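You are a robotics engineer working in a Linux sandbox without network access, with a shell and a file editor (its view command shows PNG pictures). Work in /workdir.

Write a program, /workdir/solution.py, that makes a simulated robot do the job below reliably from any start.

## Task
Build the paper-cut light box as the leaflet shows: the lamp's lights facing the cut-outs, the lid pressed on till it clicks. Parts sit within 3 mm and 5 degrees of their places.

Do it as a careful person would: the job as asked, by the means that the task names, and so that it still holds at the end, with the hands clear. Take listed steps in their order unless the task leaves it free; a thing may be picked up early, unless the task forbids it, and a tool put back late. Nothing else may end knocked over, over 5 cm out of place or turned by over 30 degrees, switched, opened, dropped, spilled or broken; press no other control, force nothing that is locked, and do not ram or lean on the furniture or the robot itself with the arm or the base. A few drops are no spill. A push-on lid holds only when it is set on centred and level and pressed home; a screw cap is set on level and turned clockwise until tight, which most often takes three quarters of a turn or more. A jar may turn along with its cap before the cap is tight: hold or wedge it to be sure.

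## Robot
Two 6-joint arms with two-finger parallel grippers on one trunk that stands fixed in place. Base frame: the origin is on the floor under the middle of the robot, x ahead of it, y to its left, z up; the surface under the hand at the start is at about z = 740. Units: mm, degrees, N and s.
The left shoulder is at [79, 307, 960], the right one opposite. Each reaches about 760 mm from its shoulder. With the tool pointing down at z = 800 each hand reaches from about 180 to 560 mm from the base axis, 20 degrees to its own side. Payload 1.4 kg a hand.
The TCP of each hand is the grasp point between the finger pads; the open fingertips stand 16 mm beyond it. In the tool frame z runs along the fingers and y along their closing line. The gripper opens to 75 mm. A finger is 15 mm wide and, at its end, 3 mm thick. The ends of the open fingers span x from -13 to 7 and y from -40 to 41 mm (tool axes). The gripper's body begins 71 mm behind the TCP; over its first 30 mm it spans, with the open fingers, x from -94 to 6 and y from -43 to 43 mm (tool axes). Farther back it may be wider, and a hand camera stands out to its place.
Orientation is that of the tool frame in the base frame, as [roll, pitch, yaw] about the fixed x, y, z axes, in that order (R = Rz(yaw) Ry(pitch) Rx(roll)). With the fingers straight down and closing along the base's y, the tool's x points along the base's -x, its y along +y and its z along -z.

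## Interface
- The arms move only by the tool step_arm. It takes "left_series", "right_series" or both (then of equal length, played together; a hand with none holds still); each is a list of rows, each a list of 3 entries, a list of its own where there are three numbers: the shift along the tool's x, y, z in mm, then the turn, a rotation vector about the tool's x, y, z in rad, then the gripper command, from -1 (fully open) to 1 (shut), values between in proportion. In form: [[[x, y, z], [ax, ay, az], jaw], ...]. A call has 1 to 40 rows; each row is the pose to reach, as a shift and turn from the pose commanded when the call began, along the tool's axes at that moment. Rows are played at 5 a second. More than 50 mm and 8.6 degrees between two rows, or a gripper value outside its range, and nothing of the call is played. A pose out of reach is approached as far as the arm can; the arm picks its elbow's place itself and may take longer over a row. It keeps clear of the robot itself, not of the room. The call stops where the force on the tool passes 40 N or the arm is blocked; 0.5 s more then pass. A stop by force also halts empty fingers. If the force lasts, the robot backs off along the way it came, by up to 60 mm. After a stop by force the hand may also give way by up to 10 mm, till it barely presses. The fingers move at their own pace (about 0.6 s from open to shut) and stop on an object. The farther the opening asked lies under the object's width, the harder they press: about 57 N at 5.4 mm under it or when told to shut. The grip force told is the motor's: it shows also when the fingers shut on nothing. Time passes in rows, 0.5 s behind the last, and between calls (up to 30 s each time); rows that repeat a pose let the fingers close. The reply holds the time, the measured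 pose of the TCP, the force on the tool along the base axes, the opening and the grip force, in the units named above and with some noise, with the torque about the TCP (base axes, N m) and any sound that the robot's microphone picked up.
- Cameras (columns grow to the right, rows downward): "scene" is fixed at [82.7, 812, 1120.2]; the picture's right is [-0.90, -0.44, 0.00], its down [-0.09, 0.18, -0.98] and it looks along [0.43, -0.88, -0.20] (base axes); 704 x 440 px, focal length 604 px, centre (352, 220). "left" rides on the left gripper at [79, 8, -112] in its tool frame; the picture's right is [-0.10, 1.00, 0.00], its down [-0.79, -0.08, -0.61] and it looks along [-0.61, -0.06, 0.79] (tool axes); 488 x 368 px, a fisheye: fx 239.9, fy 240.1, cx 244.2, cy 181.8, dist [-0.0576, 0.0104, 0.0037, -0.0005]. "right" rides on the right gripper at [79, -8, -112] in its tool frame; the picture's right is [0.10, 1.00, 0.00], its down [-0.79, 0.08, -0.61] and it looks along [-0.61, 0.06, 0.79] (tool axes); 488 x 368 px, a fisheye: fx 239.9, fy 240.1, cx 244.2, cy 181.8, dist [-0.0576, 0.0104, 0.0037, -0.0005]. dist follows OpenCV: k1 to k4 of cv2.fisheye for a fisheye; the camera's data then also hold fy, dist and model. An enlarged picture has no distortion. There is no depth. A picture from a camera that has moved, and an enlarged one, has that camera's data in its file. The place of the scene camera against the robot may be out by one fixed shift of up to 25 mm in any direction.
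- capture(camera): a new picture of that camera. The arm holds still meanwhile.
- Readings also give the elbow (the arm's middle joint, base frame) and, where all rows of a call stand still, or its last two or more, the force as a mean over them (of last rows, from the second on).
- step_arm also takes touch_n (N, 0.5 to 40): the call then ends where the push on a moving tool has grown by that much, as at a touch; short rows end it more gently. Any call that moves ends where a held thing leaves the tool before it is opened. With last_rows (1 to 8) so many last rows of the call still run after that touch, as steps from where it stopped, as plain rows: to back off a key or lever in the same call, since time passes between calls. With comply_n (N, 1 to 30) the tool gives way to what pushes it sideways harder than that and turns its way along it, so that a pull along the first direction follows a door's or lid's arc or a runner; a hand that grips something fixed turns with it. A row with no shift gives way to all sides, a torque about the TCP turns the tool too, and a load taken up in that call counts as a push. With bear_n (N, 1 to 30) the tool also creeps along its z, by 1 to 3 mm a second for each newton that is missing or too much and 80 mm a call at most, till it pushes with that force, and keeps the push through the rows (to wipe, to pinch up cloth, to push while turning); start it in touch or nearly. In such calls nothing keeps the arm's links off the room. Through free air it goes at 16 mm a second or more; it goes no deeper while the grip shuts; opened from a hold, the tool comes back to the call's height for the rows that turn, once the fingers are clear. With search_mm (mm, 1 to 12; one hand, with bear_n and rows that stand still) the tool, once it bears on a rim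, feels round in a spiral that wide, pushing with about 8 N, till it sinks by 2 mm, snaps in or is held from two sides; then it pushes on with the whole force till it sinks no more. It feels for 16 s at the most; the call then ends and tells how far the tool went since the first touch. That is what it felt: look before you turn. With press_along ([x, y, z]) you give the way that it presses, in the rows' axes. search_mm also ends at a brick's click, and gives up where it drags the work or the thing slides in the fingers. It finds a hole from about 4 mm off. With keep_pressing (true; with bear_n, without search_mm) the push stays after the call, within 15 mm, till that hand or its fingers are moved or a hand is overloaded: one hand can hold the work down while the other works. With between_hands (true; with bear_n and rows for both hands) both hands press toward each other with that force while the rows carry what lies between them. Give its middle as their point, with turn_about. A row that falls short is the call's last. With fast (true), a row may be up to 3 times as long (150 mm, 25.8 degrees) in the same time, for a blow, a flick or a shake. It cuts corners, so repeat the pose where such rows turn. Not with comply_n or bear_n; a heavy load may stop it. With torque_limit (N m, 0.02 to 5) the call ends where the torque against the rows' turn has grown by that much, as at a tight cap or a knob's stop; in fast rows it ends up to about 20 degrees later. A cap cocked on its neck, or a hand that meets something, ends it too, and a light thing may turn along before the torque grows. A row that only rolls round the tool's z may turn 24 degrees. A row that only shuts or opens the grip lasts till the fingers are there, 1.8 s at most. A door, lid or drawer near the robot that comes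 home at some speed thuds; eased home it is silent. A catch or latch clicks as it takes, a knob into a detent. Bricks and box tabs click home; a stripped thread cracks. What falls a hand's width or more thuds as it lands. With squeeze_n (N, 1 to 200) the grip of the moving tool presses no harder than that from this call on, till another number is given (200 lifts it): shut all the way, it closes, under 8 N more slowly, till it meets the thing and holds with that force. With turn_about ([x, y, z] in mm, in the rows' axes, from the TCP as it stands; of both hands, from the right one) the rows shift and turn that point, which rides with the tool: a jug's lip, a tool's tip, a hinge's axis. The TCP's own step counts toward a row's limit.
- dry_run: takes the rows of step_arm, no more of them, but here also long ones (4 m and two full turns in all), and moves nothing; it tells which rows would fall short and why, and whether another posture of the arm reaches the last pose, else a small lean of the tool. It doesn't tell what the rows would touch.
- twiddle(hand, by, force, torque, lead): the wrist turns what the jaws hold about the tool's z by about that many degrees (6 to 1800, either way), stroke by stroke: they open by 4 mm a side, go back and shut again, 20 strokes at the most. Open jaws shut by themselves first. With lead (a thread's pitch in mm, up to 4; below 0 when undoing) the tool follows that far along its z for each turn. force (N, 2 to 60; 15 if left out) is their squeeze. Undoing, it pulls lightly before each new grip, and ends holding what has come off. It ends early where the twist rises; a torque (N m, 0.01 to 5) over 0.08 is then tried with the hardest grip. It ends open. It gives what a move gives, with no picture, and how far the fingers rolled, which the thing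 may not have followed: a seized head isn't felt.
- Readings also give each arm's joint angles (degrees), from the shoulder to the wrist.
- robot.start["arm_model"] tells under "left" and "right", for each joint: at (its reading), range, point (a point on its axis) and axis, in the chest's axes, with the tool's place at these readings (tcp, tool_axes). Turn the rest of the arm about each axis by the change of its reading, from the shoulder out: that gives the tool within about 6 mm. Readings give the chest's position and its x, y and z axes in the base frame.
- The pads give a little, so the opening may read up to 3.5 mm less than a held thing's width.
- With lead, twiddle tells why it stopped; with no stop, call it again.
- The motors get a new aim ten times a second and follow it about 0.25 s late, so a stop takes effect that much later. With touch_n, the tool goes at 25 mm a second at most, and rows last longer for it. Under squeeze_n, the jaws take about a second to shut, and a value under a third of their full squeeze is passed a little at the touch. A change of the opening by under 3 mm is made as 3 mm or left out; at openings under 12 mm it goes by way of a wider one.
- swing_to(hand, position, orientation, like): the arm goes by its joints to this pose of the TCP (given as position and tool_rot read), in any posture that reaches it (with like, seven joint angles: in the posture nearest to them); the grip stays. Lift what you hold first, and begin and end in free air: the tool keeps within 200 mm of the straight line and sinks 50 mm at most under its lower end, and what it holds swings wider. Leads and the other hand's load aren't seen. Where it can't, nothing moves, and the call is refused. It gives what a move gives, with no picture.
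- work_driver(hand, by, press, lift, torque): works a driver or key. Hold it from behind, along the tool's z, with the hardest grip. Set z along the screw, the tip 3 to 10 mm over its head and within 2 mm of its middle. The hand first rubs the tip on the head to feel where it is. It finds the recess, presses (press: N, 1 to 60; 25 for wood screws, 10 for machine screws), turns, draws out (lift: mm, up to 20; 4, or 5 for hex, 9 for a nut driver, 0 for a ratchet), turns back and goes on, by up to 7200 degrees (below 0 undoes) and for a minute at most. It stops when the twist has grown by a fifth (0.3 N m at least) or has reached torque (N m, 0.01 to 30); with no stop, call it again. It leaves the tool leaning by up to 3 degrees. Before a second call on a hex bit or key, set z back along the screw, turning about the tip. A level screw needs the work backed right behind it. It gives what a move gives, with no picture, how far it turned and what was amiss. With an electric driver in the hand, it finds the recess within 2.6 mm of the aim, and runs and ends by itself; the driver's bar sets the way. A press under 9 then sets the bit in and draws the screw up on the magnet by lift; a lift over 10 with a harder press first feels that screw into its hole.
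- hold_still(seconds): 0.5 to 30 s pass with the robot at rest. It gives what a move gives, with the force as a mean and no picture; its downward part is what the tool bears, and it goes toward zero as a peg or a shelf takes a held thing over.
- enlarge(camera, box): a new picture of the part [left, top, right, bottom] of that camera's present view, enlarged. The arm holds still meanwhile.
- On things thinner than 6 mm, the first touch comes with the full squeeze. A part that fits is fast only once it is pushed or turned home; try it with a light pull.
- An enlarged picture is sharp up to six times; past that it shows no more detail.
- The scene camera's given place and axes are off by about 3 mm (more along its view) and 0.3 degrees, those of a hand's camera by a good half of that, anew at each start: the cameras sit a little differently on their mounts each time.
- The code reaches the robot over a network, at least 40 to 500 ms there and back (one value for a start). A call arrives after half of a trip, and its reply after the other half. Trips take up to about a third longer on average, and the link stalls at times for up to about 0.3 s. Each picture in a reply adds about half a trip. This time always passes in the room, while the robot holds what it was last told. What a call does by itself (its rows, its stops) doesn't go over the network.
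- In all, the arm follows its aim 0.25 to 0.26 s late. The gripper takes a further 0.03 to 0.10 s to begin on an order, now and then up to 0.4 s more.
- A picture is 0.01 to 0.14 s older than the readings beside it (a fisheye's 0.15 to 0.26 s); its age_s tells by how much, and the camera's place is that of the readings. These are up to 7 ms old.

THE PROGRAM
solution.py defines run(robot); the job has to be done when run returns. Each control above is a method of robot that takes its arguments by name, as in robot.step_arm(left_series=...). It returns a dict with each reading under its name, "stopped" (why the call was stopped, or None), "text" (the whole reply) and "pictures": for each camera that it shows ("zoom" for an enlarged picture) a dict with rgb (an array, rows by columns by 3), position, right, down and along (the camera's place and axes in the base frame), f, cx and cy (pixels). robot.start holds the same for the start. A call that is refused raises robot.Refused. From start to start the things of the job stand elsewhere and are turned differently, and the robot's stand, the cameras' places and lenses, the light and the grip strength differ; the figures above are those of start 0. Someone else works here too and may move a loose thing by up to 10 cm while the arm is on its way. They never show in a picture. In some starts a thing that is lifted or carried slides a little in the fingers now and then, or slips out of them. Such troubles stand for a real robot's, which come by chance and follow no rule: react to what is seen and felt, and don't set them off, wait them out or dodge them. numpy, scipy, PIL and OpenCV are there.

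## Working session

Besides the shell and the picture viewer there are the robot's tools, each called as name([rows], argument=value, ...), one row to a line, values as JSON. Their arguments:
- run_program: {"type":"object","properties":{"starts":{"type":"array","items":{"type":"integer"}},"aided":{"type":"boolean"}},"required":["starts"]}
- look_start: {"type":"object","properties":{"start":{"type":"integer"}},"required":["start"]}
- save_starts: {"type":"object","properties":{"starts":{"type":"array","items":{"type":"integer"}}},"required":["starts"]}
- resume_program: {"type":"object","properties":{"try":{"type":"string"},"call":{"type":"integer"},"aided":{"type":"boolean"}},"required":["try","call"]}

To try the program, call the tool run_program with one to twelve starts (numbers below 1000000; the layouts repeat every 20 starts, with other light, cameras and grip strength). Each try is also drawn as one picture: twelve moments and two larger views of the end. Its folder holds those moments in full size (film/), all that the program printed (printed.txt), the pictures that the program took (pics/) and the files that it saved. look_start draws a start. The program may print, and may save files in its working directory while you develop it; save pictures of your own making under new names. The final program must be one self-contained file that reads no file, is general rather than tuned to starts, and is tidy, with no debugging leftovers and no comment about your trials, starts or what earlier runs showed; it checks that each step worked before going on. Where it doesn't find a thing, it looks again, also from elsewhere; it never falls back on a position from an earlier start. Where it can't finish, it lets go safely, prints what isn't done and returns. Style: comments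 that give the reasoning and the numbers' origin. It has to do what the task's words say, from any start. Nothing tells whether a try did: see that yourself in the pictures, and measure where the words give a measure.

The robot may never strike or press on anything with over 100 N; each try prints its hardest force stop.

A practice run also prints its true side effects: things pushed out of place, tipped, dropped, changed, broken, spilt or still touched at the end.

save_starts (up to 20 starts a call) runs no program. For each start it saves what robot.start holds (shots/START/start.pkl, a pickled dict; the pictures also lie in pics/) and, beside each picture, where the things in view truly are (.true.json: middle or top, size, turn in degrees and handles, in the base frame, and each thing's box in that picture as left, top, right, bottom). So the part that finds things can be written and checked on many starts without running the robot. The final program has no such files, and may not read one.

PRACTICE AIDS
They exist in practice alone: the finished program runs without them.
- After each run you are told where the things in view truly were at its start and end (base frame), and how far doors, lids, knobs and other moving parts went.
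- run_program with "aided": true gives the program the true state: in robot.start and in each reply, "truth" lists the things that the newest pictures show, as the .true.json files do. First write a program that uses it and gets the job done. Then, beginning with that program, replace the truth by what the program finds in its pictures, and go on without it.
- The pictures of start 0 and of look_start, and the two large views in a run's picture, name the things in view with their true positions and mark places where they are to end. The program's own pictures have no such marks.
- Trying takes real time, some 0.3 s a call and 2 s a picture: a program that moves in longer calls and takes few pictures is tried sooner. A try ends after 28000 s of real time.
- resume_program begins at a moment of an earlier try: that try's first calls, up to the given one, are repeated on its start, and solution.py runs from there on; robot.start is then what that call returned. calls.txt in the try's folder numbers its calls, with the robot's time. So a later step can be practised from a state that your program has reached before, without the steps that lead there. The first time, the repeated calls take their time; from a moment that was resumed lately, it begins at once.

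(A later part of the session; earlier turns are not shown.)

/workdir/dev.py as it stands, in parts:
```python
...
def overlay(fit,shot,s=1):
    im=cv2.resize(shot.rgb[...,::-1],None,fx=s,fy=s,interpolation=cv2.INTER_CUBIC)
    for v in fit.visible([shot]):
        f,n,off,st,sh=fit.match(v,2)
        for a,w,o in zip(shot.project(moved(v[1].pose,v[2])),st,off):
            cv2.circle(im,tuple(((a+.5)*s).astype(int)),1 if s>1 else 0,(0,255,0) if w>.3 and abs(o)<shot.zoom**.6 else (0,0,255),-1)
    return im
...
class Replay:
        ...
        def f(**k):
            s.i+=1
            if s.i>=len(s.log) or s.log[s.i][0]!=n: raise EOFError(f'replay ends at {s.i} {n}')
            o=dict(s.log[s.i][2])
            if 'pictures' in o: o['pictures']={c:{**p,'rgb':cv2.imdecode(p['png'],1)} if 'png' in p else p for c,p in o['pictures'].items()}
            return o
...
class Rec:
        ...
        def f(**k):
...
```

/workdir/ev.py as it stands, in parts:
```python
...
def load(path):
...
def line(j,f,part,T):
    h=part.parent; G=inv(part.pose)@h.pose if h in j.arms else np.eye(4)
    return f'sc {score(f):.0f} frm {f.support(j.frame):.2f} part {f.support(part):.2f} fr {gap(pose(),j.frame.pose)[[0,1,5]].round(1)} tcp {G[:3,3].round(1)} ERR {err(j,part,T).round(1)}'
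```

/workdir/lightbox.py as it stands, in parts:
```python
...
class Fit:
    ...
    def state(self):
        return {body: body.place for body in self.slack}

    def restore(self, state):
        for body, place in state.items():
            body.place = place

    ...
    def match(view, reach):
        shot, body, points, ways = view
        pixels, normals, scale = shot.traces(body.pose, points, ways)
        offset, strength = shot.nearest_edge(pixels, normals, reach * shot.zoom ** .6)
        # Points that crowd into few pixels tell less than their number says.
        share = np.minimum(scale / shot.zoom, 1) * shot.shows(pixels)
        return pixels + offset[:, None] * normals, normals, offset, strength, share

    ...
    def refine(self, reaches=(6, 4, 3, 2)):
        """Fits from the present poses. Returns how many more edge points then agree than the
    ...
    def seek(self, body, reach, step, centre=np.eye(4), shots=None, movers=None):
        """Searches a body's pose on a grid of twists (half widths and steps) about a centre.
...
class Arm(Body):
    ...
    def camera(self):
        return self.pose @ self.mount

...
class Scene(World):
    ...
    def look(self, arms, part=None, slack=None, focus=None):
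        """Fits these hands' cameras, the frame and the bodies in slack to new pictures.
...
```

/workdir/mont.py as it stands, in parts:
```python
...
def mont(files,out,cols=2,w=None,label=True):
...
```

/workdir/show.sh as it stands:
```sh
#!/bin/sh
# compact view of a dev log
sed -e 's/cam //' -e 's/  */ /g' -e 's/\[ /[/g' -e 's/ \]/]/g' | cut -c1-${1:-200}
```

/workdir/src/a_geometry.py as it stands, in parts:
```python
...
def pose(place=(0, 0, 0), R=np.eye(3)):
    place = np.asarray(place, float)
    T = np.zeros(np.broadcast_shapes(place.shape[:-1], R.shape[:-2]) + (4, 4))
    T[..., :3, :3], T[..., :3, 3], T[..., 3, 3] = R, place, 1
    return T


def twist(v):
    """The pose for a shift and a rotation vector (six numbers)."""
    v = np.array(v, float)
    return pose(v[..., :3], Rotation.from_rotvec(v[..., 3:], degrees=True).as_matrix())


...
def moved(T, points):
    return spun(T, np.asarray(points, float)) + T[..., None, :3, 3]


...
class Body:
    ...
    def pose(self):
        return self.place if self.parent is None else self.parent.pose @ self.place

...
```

```bash
cd /workdir && cat > t43.py <<'E'
from ev import *
def moves(j,f,part,centre):
    M={}; F=j.frame.pose
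    def sh(v): return F@pose(v)@inv(F)
    for s in (-2,2):
        for ax in range(3):
            v=np.eye(3)[ax]*s
            for a in j.arms:
                g={a:sh(v)@a.place}; M[f'{a.name[0]}{"xyz"[ax]}{s}']=g
            if ax<2: M[f'F{"xyz"[ax]}{s}']={j.frame:sh(v)@j.frame.place}
            M[f'P{"xyz"[ax]}{s}']={part:inv(part.parent.pose)@sh(v)@part.pose}
    return M
for arg in sys.argv[1:]:
    s,n=arg.split(':'); j,arms,part,slack,focus,T=load(f'runs/020_start{s}/pre/{int(n):03d}.pkl')
    t=time.time(); f=j.look(arms,part,slack,focus); print(arg,part.name,f'{time.time()-t:.0f}s',line(j,f,part,T),flush=True)
    best=f.refine((3,2))
    for rnd in range(3):
        st=f.state(); R=[]
        for k,g in moves(j,f,part,None).items():
            f.restore({**st,**g}); R.append((f.refine((3,2,2)),k,f.state()))
        R.sort(key=lambda r:-r[0])
        if R[0][0]<best+3: f.restore(st); break
        f.restore(R[0][2]); b=f.refine((3,2)); print('    ',[(k,round(s-best)) for s,k,_ in R[:4]],line(j,f,part,T),flush=True); best=b
E
timeout 580 python t43.py 316:55 316:56 316:57 316:61 318:14 318:15 318:16 300:16 300:44 | ./show.sh
```

```text
316:55 lamp 10s sc 397 frm 0.80 part 0.63 fr [59.9 0. 0.1] tcp [2.2 28.1 93.] ERR [-0.5 0.2 2.7]
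 [('Py2', 16), ('rx2', 5), ('Fy-2', -1), ('Fy2', -2)] sc 416 frm 0.79 part 0.65 fr [60. -0.1 0.1] tcp [2.2 25.5 92.3] ERR [-0.6 0.3 2.9]
316:56 lamp 7s sc 433 frm 0.67 part 0.67 fr [59.8 -1.2 0.7] tcp [2.2 25.3 94.3] ERR [-1.2 0.3 0.8]
 [('Pz-2', 8), ('rz-2', 3), ('Py2', 1), ('rx2', -3)] sc 442 frm 0.68 part 0.67 fr [59.9 -1.6 0.8] tcp [2.2 25.3 94.4] ERR [-1.2 0.3 0.8]
 [('Py2', 5), ('Pz-2', 4), ('rx-2', -2), ('ry2', -2)] sc 443 frm 0.68 part 0.67 fr [59.8 -1.6 0.8] tcp [2.2 25.3 94.4] ERR [-1.2 0.3 0.8]
 [('Py2', 3), ('Pz-2', 1), ('ry2', -1), ('Fy-2', -2)] sc 442 frm 0.68 part 0.67 fr [59.8 -1.5 0.7] tcp [2.2 25.3 94.4] ERR [-1.2 0.3 0.8]
316:57 lamp 8s sc 441 frm 0.70 part 0.67 fr [60. -1.9 0.8] tcp [2.2 25.3 94.3] ERR [-1.9 0.5 1.6]
 [('rx2', 3), ('Py2', 2), ('ry2', -1), ('Pz2', -1)] sc 438 frm 0.69 part 0.67 fr [60. -1.9 0.8] tcp [2.2 25.3 94.3] ERR [-1.9 0.5 1.5]
 [('rx2', 4), ('Py2', 3), ('rz-2', 1), ('Pz2', 1)] sc 440 frm 0.69 part 0.67 fr [60. -1.9 0.8] tcp [2.2 25.3 94.3] ERR [-1.9 0.5 1.5]
316:61 lamp 9s sc 440 frm 0.71 part 0.67 fr [61.6 -2.2 0.3] tcp [2.2 25.3 92.3] ERR [-2.6 0.5 1.5]
 [('rx2', 8), ('Pz2', 6), ('Fy-2', -6), ('ry2', -7)] sc 442 frm 0.71 part 0.67 fr [61.4 -2.2 0.4] tcp [2.2 25.3 92.4] ERR [-2.5 0.5 1.4]
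 [('Pz2', 4), ('rx2', 4), ('ry2', -10), ('Fy-2', -14)] sc 445 frm 0.71 part 0.67 fr [62.2 -2.3 0.3] tcp [2.2 25.3 91.4] ERR [-2.8 0.6 1.7]
318:14 fir tree 14s sc 951 frm 0.85 part 0.57 fr [60. 0.5 -0.1] tcp [-1. -2.4 101.5] ERR [3.1 1.1 -1.3]
 [('Py-2', 6), ('rz2', 1), ('Pz-2', -1), ('lz-2', -2)] sc 956 frm 0.85 part 0.57 fr [60. 0.4 -0.1] tcp [-1.1 -2.4 101.7] ERR [3.2 1.2 -1.4]
 [('Py-2', 7), ('rz2', 0), ('lz-2', -1), ('ly-2', -1)] sc 956 frm 0.85 part 0.56 fr [60. 0.4 -0.1] tcp [-1.1 -2.3 101.7] ERR [3.2 1.2 -1.4]
 [('Py-2', 6), ('rz2', 1), ('lz-2', -1), ('Pz-2', -2)] sc 955 frm 0.85 part 0.56 fr [60. 0.4 -0.1] tcp [-1.1 -2.3 101.7] ERR [3.2 1.2 -1.4]
318:15 fir tree 14s sc 949 frm 0.85 part 0.56 fr [60.1 0.5 -0.1] tcp [-0.2 -1.8 101.1] ERR [1.5 0.5 -1.5]
 [('rz2', 3), ('Py-2', 3), ('ly-2', 1), ('Fy2', 1)] sc 950 frm 0.85 part 0.56 fr [60.1 0.5 -0.1] tcp [-0.2 -1.8 101.2] ERR [1.5 0.5 -1.6]
 [('Py-2', 4), ('Fy2', 1), ('rz2', 1), ('ly-2', 1)] sc 953 frm 0.85 part 0.56 fr [60.1 0.4 -0.1] tcp [-0.2 -1.8 101.2] ERR [1.5 0.5 -1.5]
318:16 fir tree 13s sc 972 frm 0.86 part 0.56 fr [59.6 0.8 -0.1] tcp [-0.2 -1.8 100.7] ERR [2.1 0. -1.1]
300:16 snowman 6s sc 926 frm 0.79 part 0.69 fr [59.9 -1.2 -0.2] tcp [0. 0. 0.] ERR [0.1 4. 3.2]
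 [('Py-2', 7), ('Py2', 7), ('ly2', 6), ('Fy-2', 4)] sc 929 frm 0.79 part 0.69 fr [59.9 -1.2 -0.2] tcp [0. 0. 0.] ERR [0.1 1.5 3.2]
300:44 mountain 7s sc 553 frm 0.71 part 0.63 fr [60.2 0. -0.3] tcp [0. 0. 0.] ERR [0.6 0.4 3.1]
 [('ly2', 4), ('Fy-2', 3), ('Py2', 2), ('Py-2', -1)] sc 555 frm 0.71 part 0.63 fr [60.2 0. -0.3] tcp [0. 0. 0.] ERR [0.6 0.4 3.2]
```

```bash
cd /workdir && cat > t38.py <<'E'
from ev import *
def view(f,path='pics/z.png',s=1.6,whole=False):
    ims=[]
    for sh in f.shots:
        if (sh.dist is None)!=whole:
            ims+= [cv2.resize(sh.rgb[...,::-1],None,fx=s,fy=s,interpolation=cv2.INTER_CUBIC), overlay(f,sh,s)]
    mont(ims,path,2)
if __name__=='__main__':
    s,n=sys.argv[1].split(':'); j,arms,part,slack,focus,T=load(f'runs/020_start{s}/pre/{int(n):03d}.pkl')
    f=j.look(arms,part,slack,focus); print(line(j,f,part,T)); view(f,whole=len(sys.argv)>2)
    for a in arms: print(a.name,'eye',moved(inv(j.frame.pose),[a.camera[:3,3]]))
E
python t38.py 318:14
```

```text
sc 951 frm 0.85 part 0.57 fr [60.   0.5 -0.1] tcp [ -1.   -2.4 101.5] ERR [ 3.1  1.1 -1.3]
left eye [[-15.78 125.84 278.05]]
right eye [[-198.08 -160.09  343.54]]
```

View /workdir/pics/z.png

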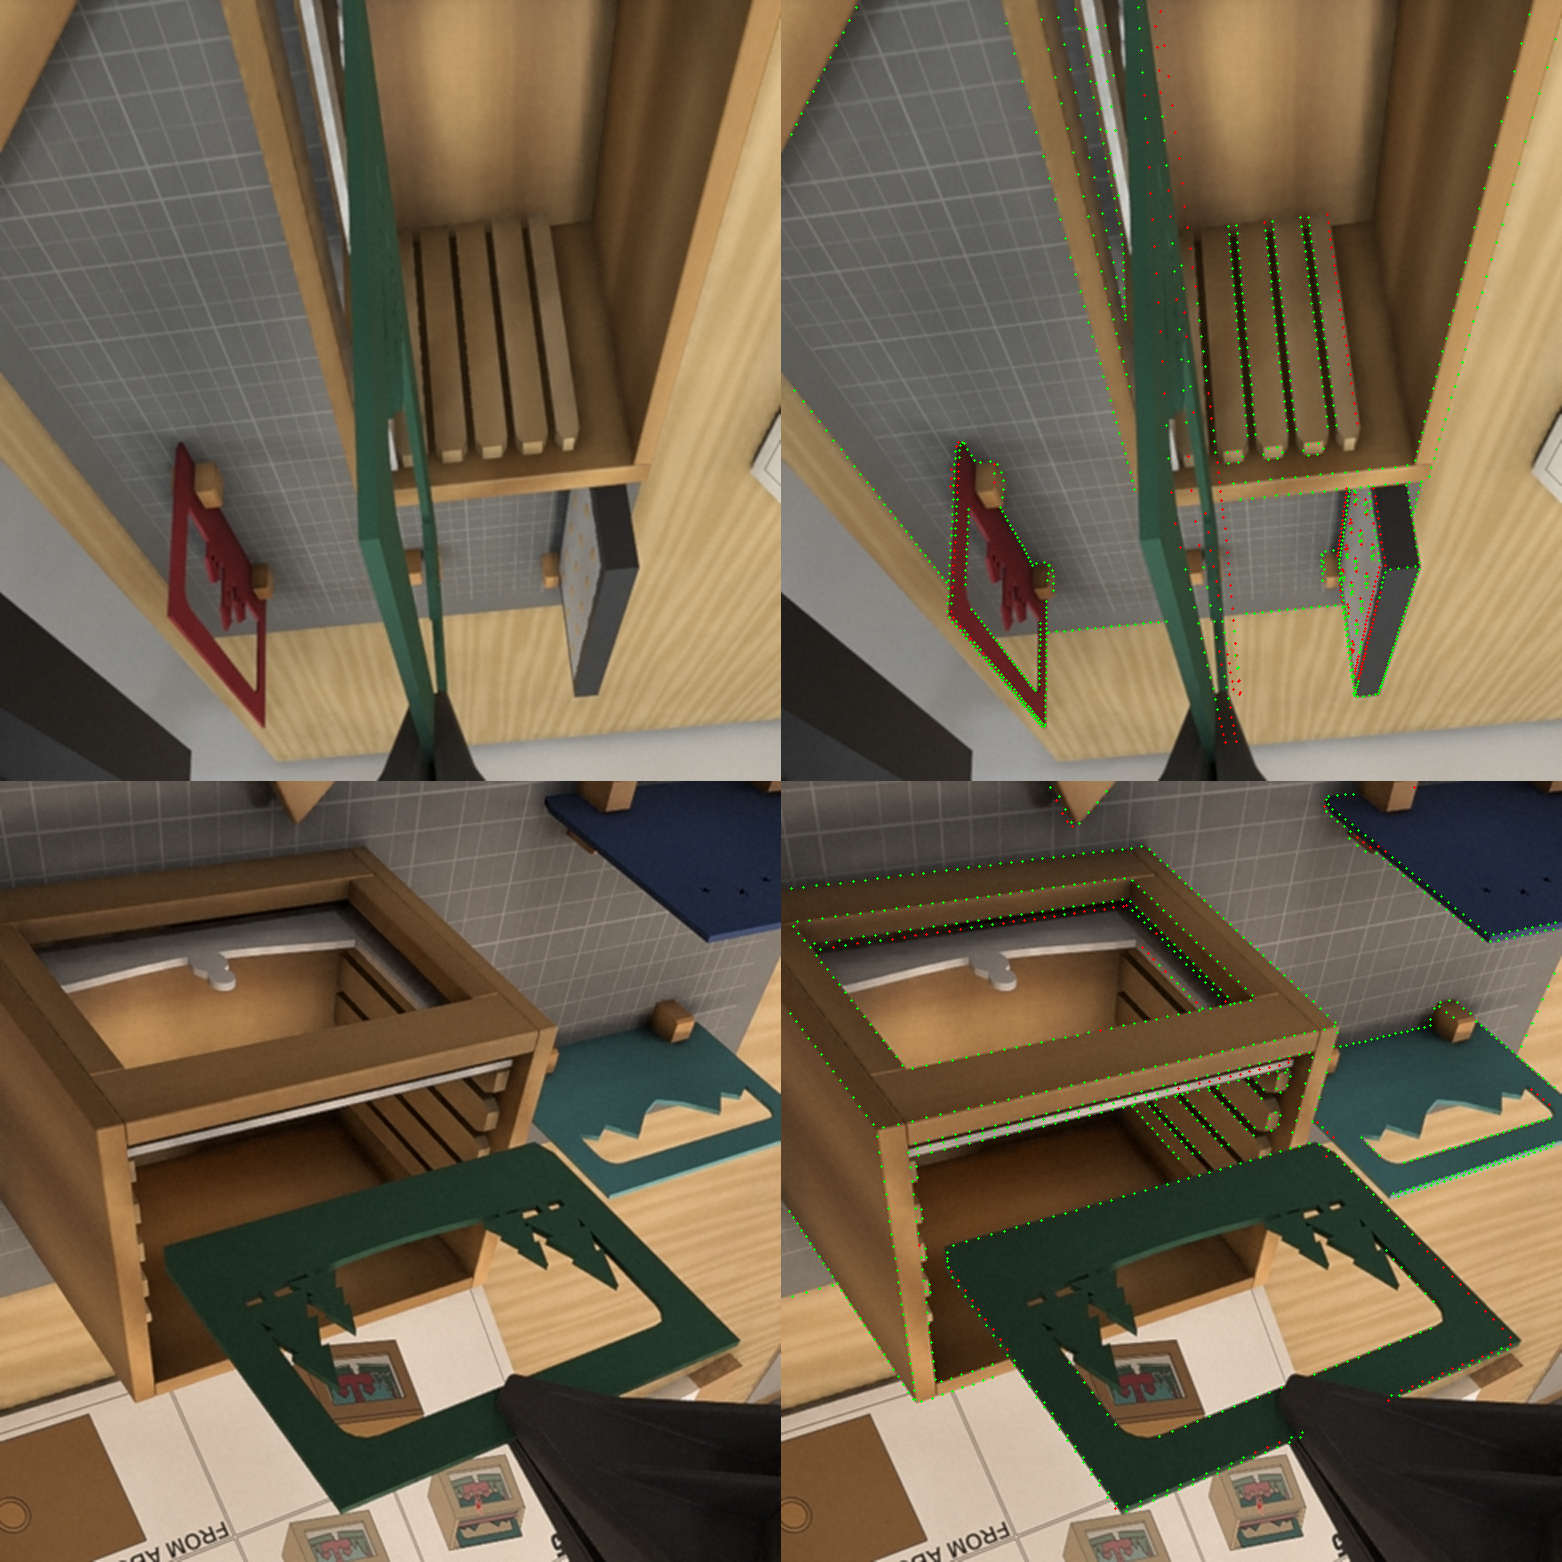

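```bash
cd /workdir && cat > t44.py <<'E'
from ev import *
for arg in sys.argv[1:]:
    s,n=arg.split(':'); j,arms,part,slack,focus,T=load(f'runs/020_start{s}/pre/{int(n):03d}.pkl')
    t=time.time(); f=j.look(arms,part,slack,focus); print(arg,part.name,f'{time.time()-t:.0f}s',line(j,f,part,T),flush=True)
    hand=part.parent; t=time.time()
    for k in range(2):
        f.seek(part,(4,0,0,0,3,3),(.5,1,1,1,.4,.4),pose(inv(part.place)[:3,3]),shots=[s for s in f.shots if s.arm is hand])
        G=inv(part.pose)@hand.pose
        print('     ',f'{time.time()-t:.0f}s',line(j,f,part,T),np.degrees(G[0,[0,2]]).round(1),flush=True)
E
timeout 580 python t44.py 318:14 318:15 318:16 316:55 316:56 316:57 316:61 | ./show.sh
```

```text
318:14 fir tree 15s sc 951 frm 0.85 part 0.57 fr [60. 0.5 -0.1] tcp [-1. -2.4 101.5] ERR [3.1 1.1 -1.3]
 2s sc 952 frm 0.85 part 0.56 fr [60. 0.5 -0.1] tcp [-0.9 -2.4 101.4] ERR [2.9 1. -1.1] [0.5 1.1]
 4s sc 951 frm 0.85 part 0.56 fr [60. 0.5 -0.1] tcp [-0.8 -2.4 101.3] ERR [2.8 1. -1.] [0.4 1.1]
318:15 fir tree 13s sc 949 frm 0.85 part 0.56 fr [60.1 0.5 -0.1] tcp [-0.2 -1.8 101.1] ERR [1.5 0.5 -1.5]
 3s sc 949 frm 0.85 part 0.55 fr [60.1 0.5 -0.1] tcp [-0.2 -1.8 101.1] ERR [1.5 0.5 -1.5] [0.3 2.]
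 5s sc 950 frm 0.85 part 0.55 fr [60.1 0.5 -0.1] tcp [-0.2 -1.8 101.1] ERR [1.5 0.5 -1.5] [0.3 2.]
318:16 fir tree 13s sc 972 frm 0.86 part 0.56 fr [59.6 0.8 -0.1] tcp [-0.2 -1.8 100.7] ERR [2.1 0. -1.1]
 3s sc 971 frm 0.86 part 0.56 fr [59.6 0.8 -0.1] tcp [-0.2 -1.8 100.7] ERR [2.1 0. -1.1] [0.4 2.1]
 6s sc 970 frm 0.86 part 0.56 fr [59.6 0.8 -0.1] tcp [-0.2 -1.8 100.7] ERR [2.1 0. -1.1] [0.4 2.1]
316:55 lamp 16s sc 397 frm 0.80 part 0.63 fr [59.9 0. 0.1] tcp [2.2 28.1 93.] ERR [-0.5 0.2 2.7]
 2s sc 398 frm 0.80 part 0.62 fr [60.1 0. 0.1] tcp [2.2 27.5 92.5] ERR [-0.5 0.2 2.8] [-0.6 0.8]
 4s sc 398 frm 0.80 part 0.63 fr [60.1 0. 0.1] tcp [2.2 27.5 92.5] ERR [-0.5 0.2 2.8] [-0.6 0.8]
316:56 lamp 10s sc 433 frm 0.67 part 0.67 fr [59.8 -1.2 0.7] tcp [2.2 25.3 94.3] ERR [-1.2 0.3 0.8]
 3s sc 434 frm 0.67 part 0.67 fr [59.8 -1.2 0.7] tcp [2.2 25.3 94.3] ERR [-1.2 0.3 0.8] [-0.5 0.8]
 4s sc 434 frm 0.68 part 0.67 fr [59.8 -1.2 0.7] tcp [2.2 25.3 94.3] ERR [-1.2 0.3 0.8] [-0.5 0.8]
316:57 lamp 10s sc 441 frm 0.70 part 0.67 fr [60. -1.9 0.8] tcp [2.2 25.3 94.3] ERR [-1.9 0.5 1.6]
 2s sc 438 frm 0.69 part 0.67 fr [60. -1.9 0.8] tcp [2.2 25.3 94.3] ERR [-1.9 0.5 1.5] [-0.5 0.9]
 4s sc 437 frm 0.69 part 0.67 fr [60. -1.9 0.7] tcp [2.2 25.3 94.3] ERR [-1.9 0.5 1.6] [-0.5 0.9]
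316:61 lamp 11s sc 440 frm 0.71 part 0.67 fr [61.6 -2.2 0.3] tcp [2.2 25.3 92.3] ERR [-2.6 0.5 1.5]
 3s sc 440 frm 0.71 part 0.66 fr [62.3 -1.7 0.1] tcp [0.8 25.3 92.9] ERR [-1.8 0.1 0.8] [-0.1 0.1]
 5s sc 443 frm 0.71 part 0.66 fr [62.3 -1.7 0.1] tcp [0.8 25.3 93.] ERR [-1.8 0.1 0.8] [-0.1 0.1]
```

```bash
cd /workdir && cat > t45.py <<'E'
from t38 import *
for arg in sys.argv[1:]:
    s,n=arg.split(':'); j,arms,part,slack,focus,T=load(f'runs/020_start{s}/pre/{int(n):03d}.pkl')
    G=inv(part.pose)@part.parent.pose; print('before',G[:3,3],np.degrees(G[0,[0,2]]))
    f=j.look(arms,part,slack,focus); print(arg,part.name,line(j,f,part,T),flush=True)
    hand=part.parent; bodies=j.bodies; rg=np.random.default_rng(0)
    g=Fit(j,f.shots,{part:[4,4,4,3,3,3]}); vis=g.visible; g.visible=lambda sh:[v for v in vis(sh) if v[1] is part]
    st=g.state(); R=[(g.refine((3,2)),g.state())]; print('now',R[0][0])
    c=pose([0,0,50])
    for k in range(150):
        part.place=st[part]@c@twist(rg.normal(size=6)*[2,1.5,1.5,.7,1.5,1.5])@inv(c); R.append((g.refine((4,3,2,2)),g.state()))
    R.sort(key=lambda r:-r[0])
    for sc,x in R[:40:6]:
        g.restore(x); G=inv(part.pose)@hand.pose; print(round(sc),G[:3,3],np.degrees(G[0,[0,2]]),err(j,part,T))
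    g.restore(R[0][1]); f.refine((3,2)); print(line(j,f,part,T)); view(f)
E
timeout 580 python t45.py 318:14 | ./show.sh
```

```text
before [-0. -0.66 99.92] [0. 0.]
318:14 fir tree sc 951 frm 0.85 part 0.57 fr [60. 0.5 -0.1] tcp [-1. -2.4 101.5] ERR [3.1 1.1 -1.3]
now 94.68265392952078
198 [2.99 -0.66 98.96] [-0.21 0.35] [0.01 -0.81 1.26]
192 [2.89 -0.58 99.] [-0.1 0.36] [0.05 -0.8 1.23]
109 [1.22 -1.8 99.62] [0.37 1.24] [0.87 -0.14 0.62]
101 [0.79 -1.75 100.49] [-0.12 0.] [2.4 0.57 -0.26]
97 [0.99 -1.35 100.23] [0.68 1.25] [0.91 -0.06 0.03]
90 [-1.41 -2.67 101.83] [0.8 0.78] [3.53 1.56 -1.6]
85 [-0.5 -2.45 101.31] [0.03 0.95] [2.94 0.87 -1.09]
sc 1054 frm 0.86 part 0.78 fr [60. 0.5 -0.1] tcp [3. -1.1 99.1] ERR [0.2 -0.6 1.2]
```

```bash
cd /workdir && cat /tmp/mk.txt | grep runs; cat > t46.py <<'E'
import re,glob,collections,numpy as np
for d in sorted(glob.glob('runs/020_*')+glob.glob('runs/018_*')):
    out=collections.defaultdict(list); key=None
    for l in open(d+'/dev.txt'):
        m=re.match(r'== (\w+).* c\d+ (\w+) th (\S+) cam (\w+)',l)
        if m: key=(m[2][0],m[1][:4],m[4][0]+str(round(float(m[3]))))
        m=re.search(r' lr .*part ([\d.]+)/(\d+) .*tcp \[ *(\S+)',l)
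        if m and int(m[2])>300 and key[1]!='lid': out[key].append((float(m[3]),float(m[1])))
    print(d[-3:],*[f'{k[0]}:{k[2]}={np.median(v,0)[0]*(1 if k[2][0]=="l" else -1)*(1 if float(k[2][1:])>0 else -1):.1f}({np.median(v,0)[1]:.2f})' for k,v in sorted(out.items())])
E
python t46.py
```

```text
runs/020_start318 [68]
runs/020_start316 [80]
runs/020_start315 [72]
runs/020_start300 [71]
runs/020_start307 [63]
runs/020_start309 [67]
200 l:l-68=1.1(0.77) l:l-68=0.9(0.75) r:l60=0.2(0.77) r:t28=0.1(0.73) r:t40=0.2(0.79) r:t40=0.2(0.78)
201 l:l-68=0.2(0.69) l:l-60=0.2(0.69) l:l-56=0.2(0.71) r:l68=-0.4(0.81) r:l56=0.1(0.78) r:l36=-0.5(0.68)
202 l:t-40=-1.3(0.78) l:t-28=-1.4(0.72) l:t-40=-1.4(0.75) r:l68=0.6(0.77) r:l60=0.1(0.77) r:l60=0.3(0.83)
203 l:t-40=0.9(0.75) l:l-40=1.1(0.72) l:t-40=0.9(0.70) r:l72=1.1(0.78) r:l68=0.4(0.71) r:l68=0.8(0.82)
204 l:t-40=1.4(0.77) l:t-32=1.3(0.78) l:t-40=1.4(0.82) r:l72=-2.2(0.74) r:l68=-1.8(0.73) r:l68=-1.5(0.76)
205 l:l-68=-1.3(0.65) l:l-60=-0.8(0.63) l:l-56=-1.2(0.67) r:l56=1.7(0.71) r:l52=1.0(0.69) r:l36=1.4(0.62)
206 l:l-48=-0.2(0.78) l:t-40=-0.4(0.76) r:l56=-0.4(0.83) r:l68=-1.8(0.77) r:l68=-0.5(0.73) r:l60=-0.4(0.80)
208 l:l-48=1.3(0.74) l:t-40=1.2(0.78) r:l68=-0.9(0.80) r:l68=-2.2(0.78) r:l60=-0.9(0.69) r:l60=-0.8(0.80)
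210 l:l-60=1.9(0.70) l:l-60=1.7(0.72) l:l-52=1.9(0.72) r:l52=-1.3(0.77) r:l36=-1.7(0.74) r:l36=-1.5(0.66)
213 r:l56=-0.4(0.85) r:l60=-0.7(0.66)
215 l:l-68=-0.5(0.75) l:l-68=-0.3(0.76) l:l-68=-0.5(0.77) r:t28=-2.1(0.75) r:t36=-1.9(0.73) r:t40=-2.0(0.81)
217 l:t-40=1.7(0.78) l:t-24=1.7(0.70) l:t-40=1.8(0.74) r:l68=0.7(0.67) r:l68=0.2(0.69) r:l68=0.5(0.75)
300 l:l-68=-1.6(0.67) l:l-68=-1.4(0.69) l:l-68=-1.5(0.68) r:t28=-2.2(0.70) r:t40=-1.6(0.71) r:t40=-1.5(0.71)
307 l:t-40=-0.6(0.79) l:l-32=-0.5(0.74) l:t-40=-0.7(0.74) r:l68=-0.8(0.78) r:l68=-1.0(0.68) r:l72=-0.8(0.79)
309 l:l-36=-0.1(0.74) l:l-36=-0.1(0.73) l:l-48=-0.2(0.72) r:l68=0.8(0.78) r:l60=0.0(0.65) r:l60=0.2(0.76)
310 l:l-20=2.2(0.76) l:l-60=2.2(0.75) l:l-60=2.0(0.76) r:l36=-1.7(0.78) r:l36=-1.5(0.72) r:l36=-1.4(0.79)
311 l:l-36=-1.1(0.73) l:l-48=-1.0(0.72) l:l-36=-0.9(0.74) r:l68=2.3(0.71) r:l60=1.9(0.63) r:l60=2.2(0.74)
312 l:l-56=-0.1(0.78) l:l-60=-0.1(0.77) l:l-60=-0.3(0.76) r:l52=0.3(0.75) r:l36=-0.3(0.72) r:l36=-0.3(0.81)
313 l:l-36=-1.2(0.73) l:l-36=-1.2(0.69) l:l-48=-1.3(0.72) r:l68=1.4(0.71) r:l60=1.1(0.67) r:l60=1.2(0.75)
314 l:t-36=-0.5(0.78) r:l68=-1.2(0.71) r:l68=-1.2(0.82)
315 l:l-68=0.8(0.69) l:l-68=0.9(0.68) l:l-68=0.7(0.68) r:t32=0.5(0.77) r:t32=0.5(0.66) r:t40=0.5(0.76)
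316 l:l-48=-0.1(0.79) l:l-52=-0.1(0.74) l:l-56=0.3(0.73) r:l68=2.2(0.67) r:l60=0.6(0.61) r:l60=-0.4(0.64)
318 l:l-36=0.2(0.56) l:l-52=-3.1(0.71) l:l-36=-1.6(0.60) r:l68=0.8(0.77) r:l60=0.4(0.70) r:l60=0.7(0.76)
319 l:l-40=-0.5(0.79) l:l-68=-0.6(0.77) l:l-68=-0.8(0.77) r:t36=0.5(0.71) r:t40=0.8(0.74) r:t40=0.9(0.84)
```

```bash
cd /workdir && cat /tmp/mk.txt | tail -20; ps aux | grep python | head; wc -l src/*.py; cat src/a_geometry.py
```

```text
runs/020_start318 [68]
runs/020_start316 [80]
runs/020_start315 [72]
Trying again, because the snowman is not seen in its place.
Trying again, because the snowman is out of reach.
Trying again, because the mountain is not seen in its place.
runs/020_start300 [71]
runs/020_start307 [63]
Trying again, because the lid slipped out of the fingers.
runs/020_start309 [67]
agent     7003  0.0  0.0   4320  2660 ?        S    08:45   0:00 grep python
  295 src/a_geometry.py
  276 src/b_vision.py
  228 src/c_arm.py
  238 src/d_world.py
  174 src/e_scene.py
  101 src/f_plan.py
  371 src/g_job.py
 1683 total
"""Builds the paper-cut light box: five cut-outs, the lamp panel, then the lid.

The slots catch a cut-out within 2.5 mm, while the arms are read up to some degrees wrong and
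stick in their joints. So nothing is placed by the readings alone: the hand cameras fit the
edges of the kit's parts, one hand carries and the other watches, and each move is corrected
by what is seen. Units are mm and degrees. Unless said otherwise, poses are 4x4 matrices in
the board's frame: origin in the middle of the mat, x away from the robot, y left, z up.
"""
import itertools

import cv2
import numpy as np
from numpy.linalg import inv, norm
from scipy.optimize import least_squares
from scipy.sparse.csgraph import dijkstra
from scipy.spatial.transform import Rotation


class Trouble(Exception):
    """A step did not work and could not be mended where it failed."""


class Dropped(Trouble):
    """The fingers have lost what they held."""

    def __init__(self, part):
        super().__init__(f'the {part.name} slipped out of the fingers')
        self.part = part


# ---------------------------------------------------------------------------------- geometry

def turn(axis, degrees):
    """Rotation matrices about axis 0, 1 or 2."""
    angle = np.radians(degrees)
    i, j = (axis + 1) % 3, (axis + 2) % 3
    R = np.zeros(np.shape(angle) + (3, 3))
    R[..., axis, axis] = 1
    R[..., i, i] = R[..., j, j] = np.cos(angle)
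    R[..., j, i], R[..., i, j] = np.sin(angle), -np.sin(angle)
    return R


def pose(place=(0, 0, 0), R=np.eye(3)):
    place = np.asarray(place, float)
    T = np.zeros(np.broadcast_shapes(place.shape[:-1], R.shape[:-2]) + (4, 4))
    T[..., :3, :3], T[..., :3, 3], T[..., 3, 3] = R, place, 1
    return T


def twist(v):
    """The pose for a shift and a rotation vector (six numbers)."""
    v = np.array(v, float)
    return pose(v[..., :3], Rotation.from_rotvec(v[..., 3:], degrees=True).as_matrix())


def gap(A, B):
    """The shift and rotation vector that lead from pose A to pose B, along A's axes."""
    D = inv(A) @ B
    spin = Rotation.from_matrix(D[..., :3, :3]).as_rotvec(degrees=True)
    return np.concatenate([D[..., :3, 3], spin], -1)


def spun(T, vectors):
    return vectors @ np.swapaxes(T[..., :3, :3], -1, -2)


def moved(T, points):
    return spun(T, np.asarray(points, float)) + T[..., None, :3, 3]


def raised(T, height):
    return pose(np.multiply.outer(height, [0, 0, 1])) @ T


def backed(T, distance):
    """A tool pose drawn back along the fingers."""
    return T @ pose([0, 0, -distance])


def unit(v):
    return v / np.maximum(norm(v, axis=-1, keepdims=True), 1e-9)


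def grid(*axes):
    return np.stack(np.meshgrid(*axes, indexing='ij'), -1).reshape(-1, len(axes)).astype(float)


def span(reach, step):
    count = int(round(reach / step))
    return np.arange(-count, count + 1) * step


# ------------------------------------------------------------------------------ the kit's shapes
# All sizes are the kit's own, measured from enlarged pictures of its parts. Each part has its
# origin in the middle of its underside and its long side along y.

def outline(corners):
    return list(zip(corners, corners[1:] + corners[:1]))


def level_outline(x, y, z):
    return outline([(-x, -y, z), (x, -y, z), (x, y, z), (-x, y, z)])


def upright_outline(x, y, low, high):
    return outline([(x, -y, low), (x, y, low), (x, y, high), (x, -y, high)])


def uprights(xs, ys, low, high):
    return [((x, y, low), (x, y, high)) for x in xs for y in ys]


class Shape:
    """Edge points to match in pictures, blocks that hide them, a hull to keep clear of, and the
    thickness that lies between the fingers."""

    def __init__(self, edges, blocks, thickness=None, step=4):
        points, ways = [], []
        for a, b in np.array(edges, float):
            count = max(1, round(norm(b - a) / step))
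            points += [a + (b - a) * (k + .5) / count for k in range(count)]
            ways += [unit(b - a)] * count
        self.points, self.ways = np.array(points), np.array(ways)
        self.blocks, self.thickness = np.array(blocks, float), thickness
        self.hull = np.array([self.blocks[:, 0].min(0), self.blocks[:, 1].max(0)])
        self.corners = grid(*self.hull.T)


MAT = (150, 350)                       # half sizes
HOLDERS = [(20, -225), (-90, 225), (-90, -225), (100, 225), (5, 225)]
LAMP_HOLDER = (115, -225)
HOLDER_HEIGHT = 18
FRAME_MARK = (60, 0)                   # the frame's place on the mat; it stands loose there
RIM, RIB_TOP, FLOOR = 116, 108, 8      # heights in the frame
SLOTS = -35 + 13 * np.arange(5)        # x of the cut-outs' slots, from the window backward
LAMP_BAY = 33.3
LID_LIP, LID_PLATE, KNOB_MIDDLE, KNOB_TOP = 7, 13, 29.5, 38


def board_shape():
    edges = level_outline(*MAT, 0)
    blocks = [[(-MAT[0], -MAT[1], -8), (*MAT, 0)]]
    feet = [(x, y + dy, 1.4) for x, y in HOLDERS for dy in (-45, 45)]
    feet += [(LAMP_HOLDER[0], LAMP_HOLDER[1] + dy, 8.3) for dy in (-63, 63)]
    for (x, y, half_gap), side in itertools.product(feet, (-1, 1)):
        near, far = x + side * half_gap, x + side * (half_gap + 10)
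        edges += uprights([far], (y - 6, y + 6), 0, HOLDER_HEIGHT - 2)
        edges += [((far, y - 6, 0), (far, y + 6, 0))]
        edges += [((near, y + dy, 0), (far, y + dy, 0)) for dy in (-6, 6)]
        blocks.append([(min(near, far), y - 6, 0), (max(near, far), y + 6, HOLDER_HEIGHT)])
    return Shape(edges, blocks, 22.8, step=6)          # it is taken by a pair of holder blocks


def frame_shape():
    edges = level_outline(48, 78, RIM) + level_outline(42, 70, RIM) + level_outline(48, 78, 0)
    edges += uprights((-48, 48), (-78, 78), 0, RIM)
    for x in (-48, -42):               # the window, outside and inside
        edges += upright_outline(x, 59.7, 18, 95)
    blocks = [[(42, -78, 0), (48, 78, RIM)], [(-48, -78, 0), (48, 78, FLOOR)],
              [(-48, -78, 0), (-42, 78, 18)], [(-48, -78, 95), (-42, 78, RIM)]]
    ribs = list(zip(np.r_[-42, SLOTS + 1.4], np.r_[SLOTS - 1.4, 25]))
    for side in (-1, 1):
        for x0, x1, y0, y1, top in [(-48, 48, 70, 78, RIM), (-48, -42, 59.7, 78, RIM)] + [
                (a, b, 65, 72, RIB_TOP - 4) for a, b in ribs]:
            low, high = sorted((side * y0, side * y1))
            blocks.append([(x0, low, 0), (x1, high, top)])
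        edges += uprights(np.ravel(ribs)[1:], [side * 65], FLOOR, RIB_TOP - 4)
        for a, b in ribs[1:5]:         # the ribs' tops, chamfered by 2 mm
            edges += outline([(x, side * y, RIB_TOP) for x, y in
                              ((a + 2, 65), (b - 2, 65), (b - 2, 70), (a + 2, 70))])
    return Shape(edges, blocks)


def card_shape(sill=None):
    """A cut-out: a plate whose lower corners are cut off by 3 x 7 mm. Most have a round-cornered
    window, whose sides run down to the picture at the height of the sill."""
    lines = outline([(-66.5, 0), (66.5, 0), (69.5, 7), (69.5, 100), (-69.5, 100), (-69.5, 7)])
    if sill:
        lines += [((-50, 84.3), (50, 84.3))] + [((y, sill), (y, 78)) for y in (-56.5, 56.5)]
    edges = [((x, *a), (x, *b)) for x in (-1, 1) for a, b in lines]
    return Shape(edges, [[(-1, -66.5, 0), (1, 66.5, 100)], [(-1, -69.5, 7), (1, 69.5, 100)]], 2)


def lamp_shape():
    """A black box; its front bears a white sheet with fifteen round lights."""
    edges = level_outline(7.5, 69, 0) + level_outline(7.5, 69, 98)
    edges += uprights((-7.5, 7.5), (-69, 69), 0, 98)
    edges += upright_outline(-7.9, 60.5, 8.5, 89.5)
    for y, z in grid(span(48.2, 24.1), 49 + span(25.2, 25.2)):
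        edges += outline(list([-7.9, y, z] + turn(0, np.arange(0, 360, 60)) @ [0, 0, 4]))
    return Shape(edges, [[(-7.5, -69, 0), (7.5, 69, 98)]], 15)


def lid_shape():
    edges = level_outline(48, 78, LID_PLATE) + level_outline(48, 78, LID_LIP)
    edges += uprights((-48, 48), (-78, 78), LID_LIP, LID_PLATE)
    return Shape(edges, [[(-48, -78, LID_LIP), (48, 78, LID_PLATE)],
                         [(-39, -67, 0), (39, 67, LID_LIP)],
                         [(-12, -12, LID_PLATE), (12, 12, KNOB_TOP)]], 24)


class Body:
    """A thing with a pose. A held or fitted part rides on its parent: a hand or the frame."""

    def __init__(self, name, shape, place):
        self.name, self.shape, self.place, self.parent = name, shape, place, None

    @property
    def pose(self):
        return self.place if self.parent is None else self.parent.pose @ self.place

    def attach(self, parent):
        now = self.pose
        self.place, self.parent = now if parent is None else inv(parent.pose) @ now, parent

    def squared(self, across=0):
        """A held panel's place as the flat pads make it: square between them."""
        normal = self.place[:3, 0]
        R = Rotation.align_vectors([0, np.sign(normal[1]), 0], normal)[0].as_matrix()
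        place = pose(R=R) @ self.place
        place[1, 3] = across
        return place


# -------------------------------------------------------------------------------- the arm's build
# Link lengths and joint ranges are those of robot.start["arm_model"]. The third of the seven
# joint readings is a constant, so q has six entries. side is +1 for left and -1 for right.

LOWEST = np.array([-148., -88, 24, -88, 2, -118])   # the elbow, straight at 14, stays bent
HIGHEST = np.array([173., 118, 175, 88, 178, 118])
UPPER_ARM, FOREARM, WRIST, HAND = 264, np.array([245, 0, 60.]), 74, np.array([44, 0, 166.3])
TOOL_AXES = np.array([[0, 0, 1], [0, 1, 0], [-1, 0, 0.]])
DOWN = np.diag([-1., 1, -1])           # the tool's axes with the fingers straight down


def chain(side, q):
    """The tool's pose in the base frame, and the places of the joints and the wrist's motor."""
    q = np.moveaxis(np.asarray(q, float), -1, 0)
    R = turn(2, -side * q[0])
    joints = [np.array([60, 300 * side, 960]) + R @ [20, 0, 0]]
    for angle, link in ((q[1], [0, 0, UPPER_ARM]), (q[2] - 90, FOREARM), (q[3], [WRIST, 0, 0])):
        R = R @ turn(1, angle)
        joints.append(joints[-1] + R @ link)
    joints.append(joints[3] + R @ [0, 0, 45])
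    R = R @ turn(2, side * (q[4] - 90)) @ turn(0, -side * q[5]) @ TOOL_AXES
    return pose(joints[3] + R @ HAND, R), np.stack(joints, -2)


def joints_for(side, T):
    """The elbow-up joint angles for a tool pose in the base frame; too far gives a straight arm."""
    R = T[..., :3, :3]
    x, y, z = np.moveaxis(T[..., :3, 3] - R @ HAND - [60, 300 * side, 960], -1, 0)
    heading = np.degrees(np.arctan2(y, x))
    R = turn(2, -heading) @ R @ TOOL_AXES.T
    swing = np.degrees(np.arcsin(np.clip(R[..., 1, 0], -1, 1)))
    pitch = np.arctan2(-R[..., 2, 0], R[..., 0, 0])
    R = turn(2, -swing) @ turn(1, -np.degrees(pitch)) @ R
    roll = np.degrees(np.arctan2(R[..., 2, 1], R[..., 1, 1]))
    out, up = np.hypot(x, y) - 20 - WRIST * np.cos(pitch), z + WRIST * np.sin(pitch)
    a, b = UPPER_ARM, norm(FOREARM)
    bend = np.arccos(np.clip((out ** 2 + up ** 2 - a * a - b * b) / (2 * a * b), -1, 1))
    shoulder = np.arctan2(out, up) - np.arctan2(b * np.sin(bend), a + b * np.cos(bend))
    elbow = bend + np.arctan2(FOREARM[2], FOREARM[0])
    shoulder, elbow, pitch = np.degrees([shoulder, elbow, pitch])
    return np.stack([-side * heading, shoulder, elbow, pitch - shoulder - elbow + 90,
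                     90 + side * swing, -side * roll], -1)


def leeway(q):
    """Degrees left to the nearest joint limit. Near full stretch the elbow's buy little reach."""
    return (np.minimum(q - LOWEST, HIGHEST - q) * [1, 1, .5, 1, 1, 1]).min(-1)


def gripper_balls(side, opening):
    """Balls (x, y, z, radius) in the tool's frame that fill the gripper and its camera."""
    # A finger is a triangle with its straight edge at x = 6.5: x, z, radius, half thickness.
    finger = [(.5, 10, 6.5, 2), (-1, 1, 7.5, 2), (-11, 0, 6.5, 2), (-2, -11, 8.5, 4),
              (-21, -11, 8, 4), (-4, -26, 10.5, 7), (-33, -22, 9, 6), (-47, -34, 10, 8),
              (-22, -36, 12, 9), (-6, -48, 12.5, 11), (-65, -45, 11, 10), (-85, -54, 11, 11),
              (-36, -54, 14, 12)]
    balls = [(x, way * (opening / 2 + half), z, radius)
             for x, z, radius, half in finger for way in (-1, 1)]
    wide = max(36, opening / 2 + 10)
    balls += [(x, y, -84, 20) for x in (-78, -44, -10) for y in (-wide, 0, wide)]
    balls += [(-44, 0, z, 34) for z in (-115, -142)]
    balls += [(x, 5 * side, -124, 10) for x in (5, 25, 45, 65)] + [(88, 8 * side, -124, 21)]
    return np.array(balls, float)


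def link_balls(joints):
    """Thirteen balls that fill the shoulder, upper arm, forearm, wrist and the wrist's motor."""
    along = np.array([0, .4, .6, .8, 1, 1.2, 1.4, 1.6, 1.8, 2, 2.5, 3, 4])
    blend = np.maximum(1 - abs(along[:, None] - np.arange(5)), 0)
    return blend @ joints, np.repeat([55, 48, 42, 38], [1, 6, 3, 3])
```

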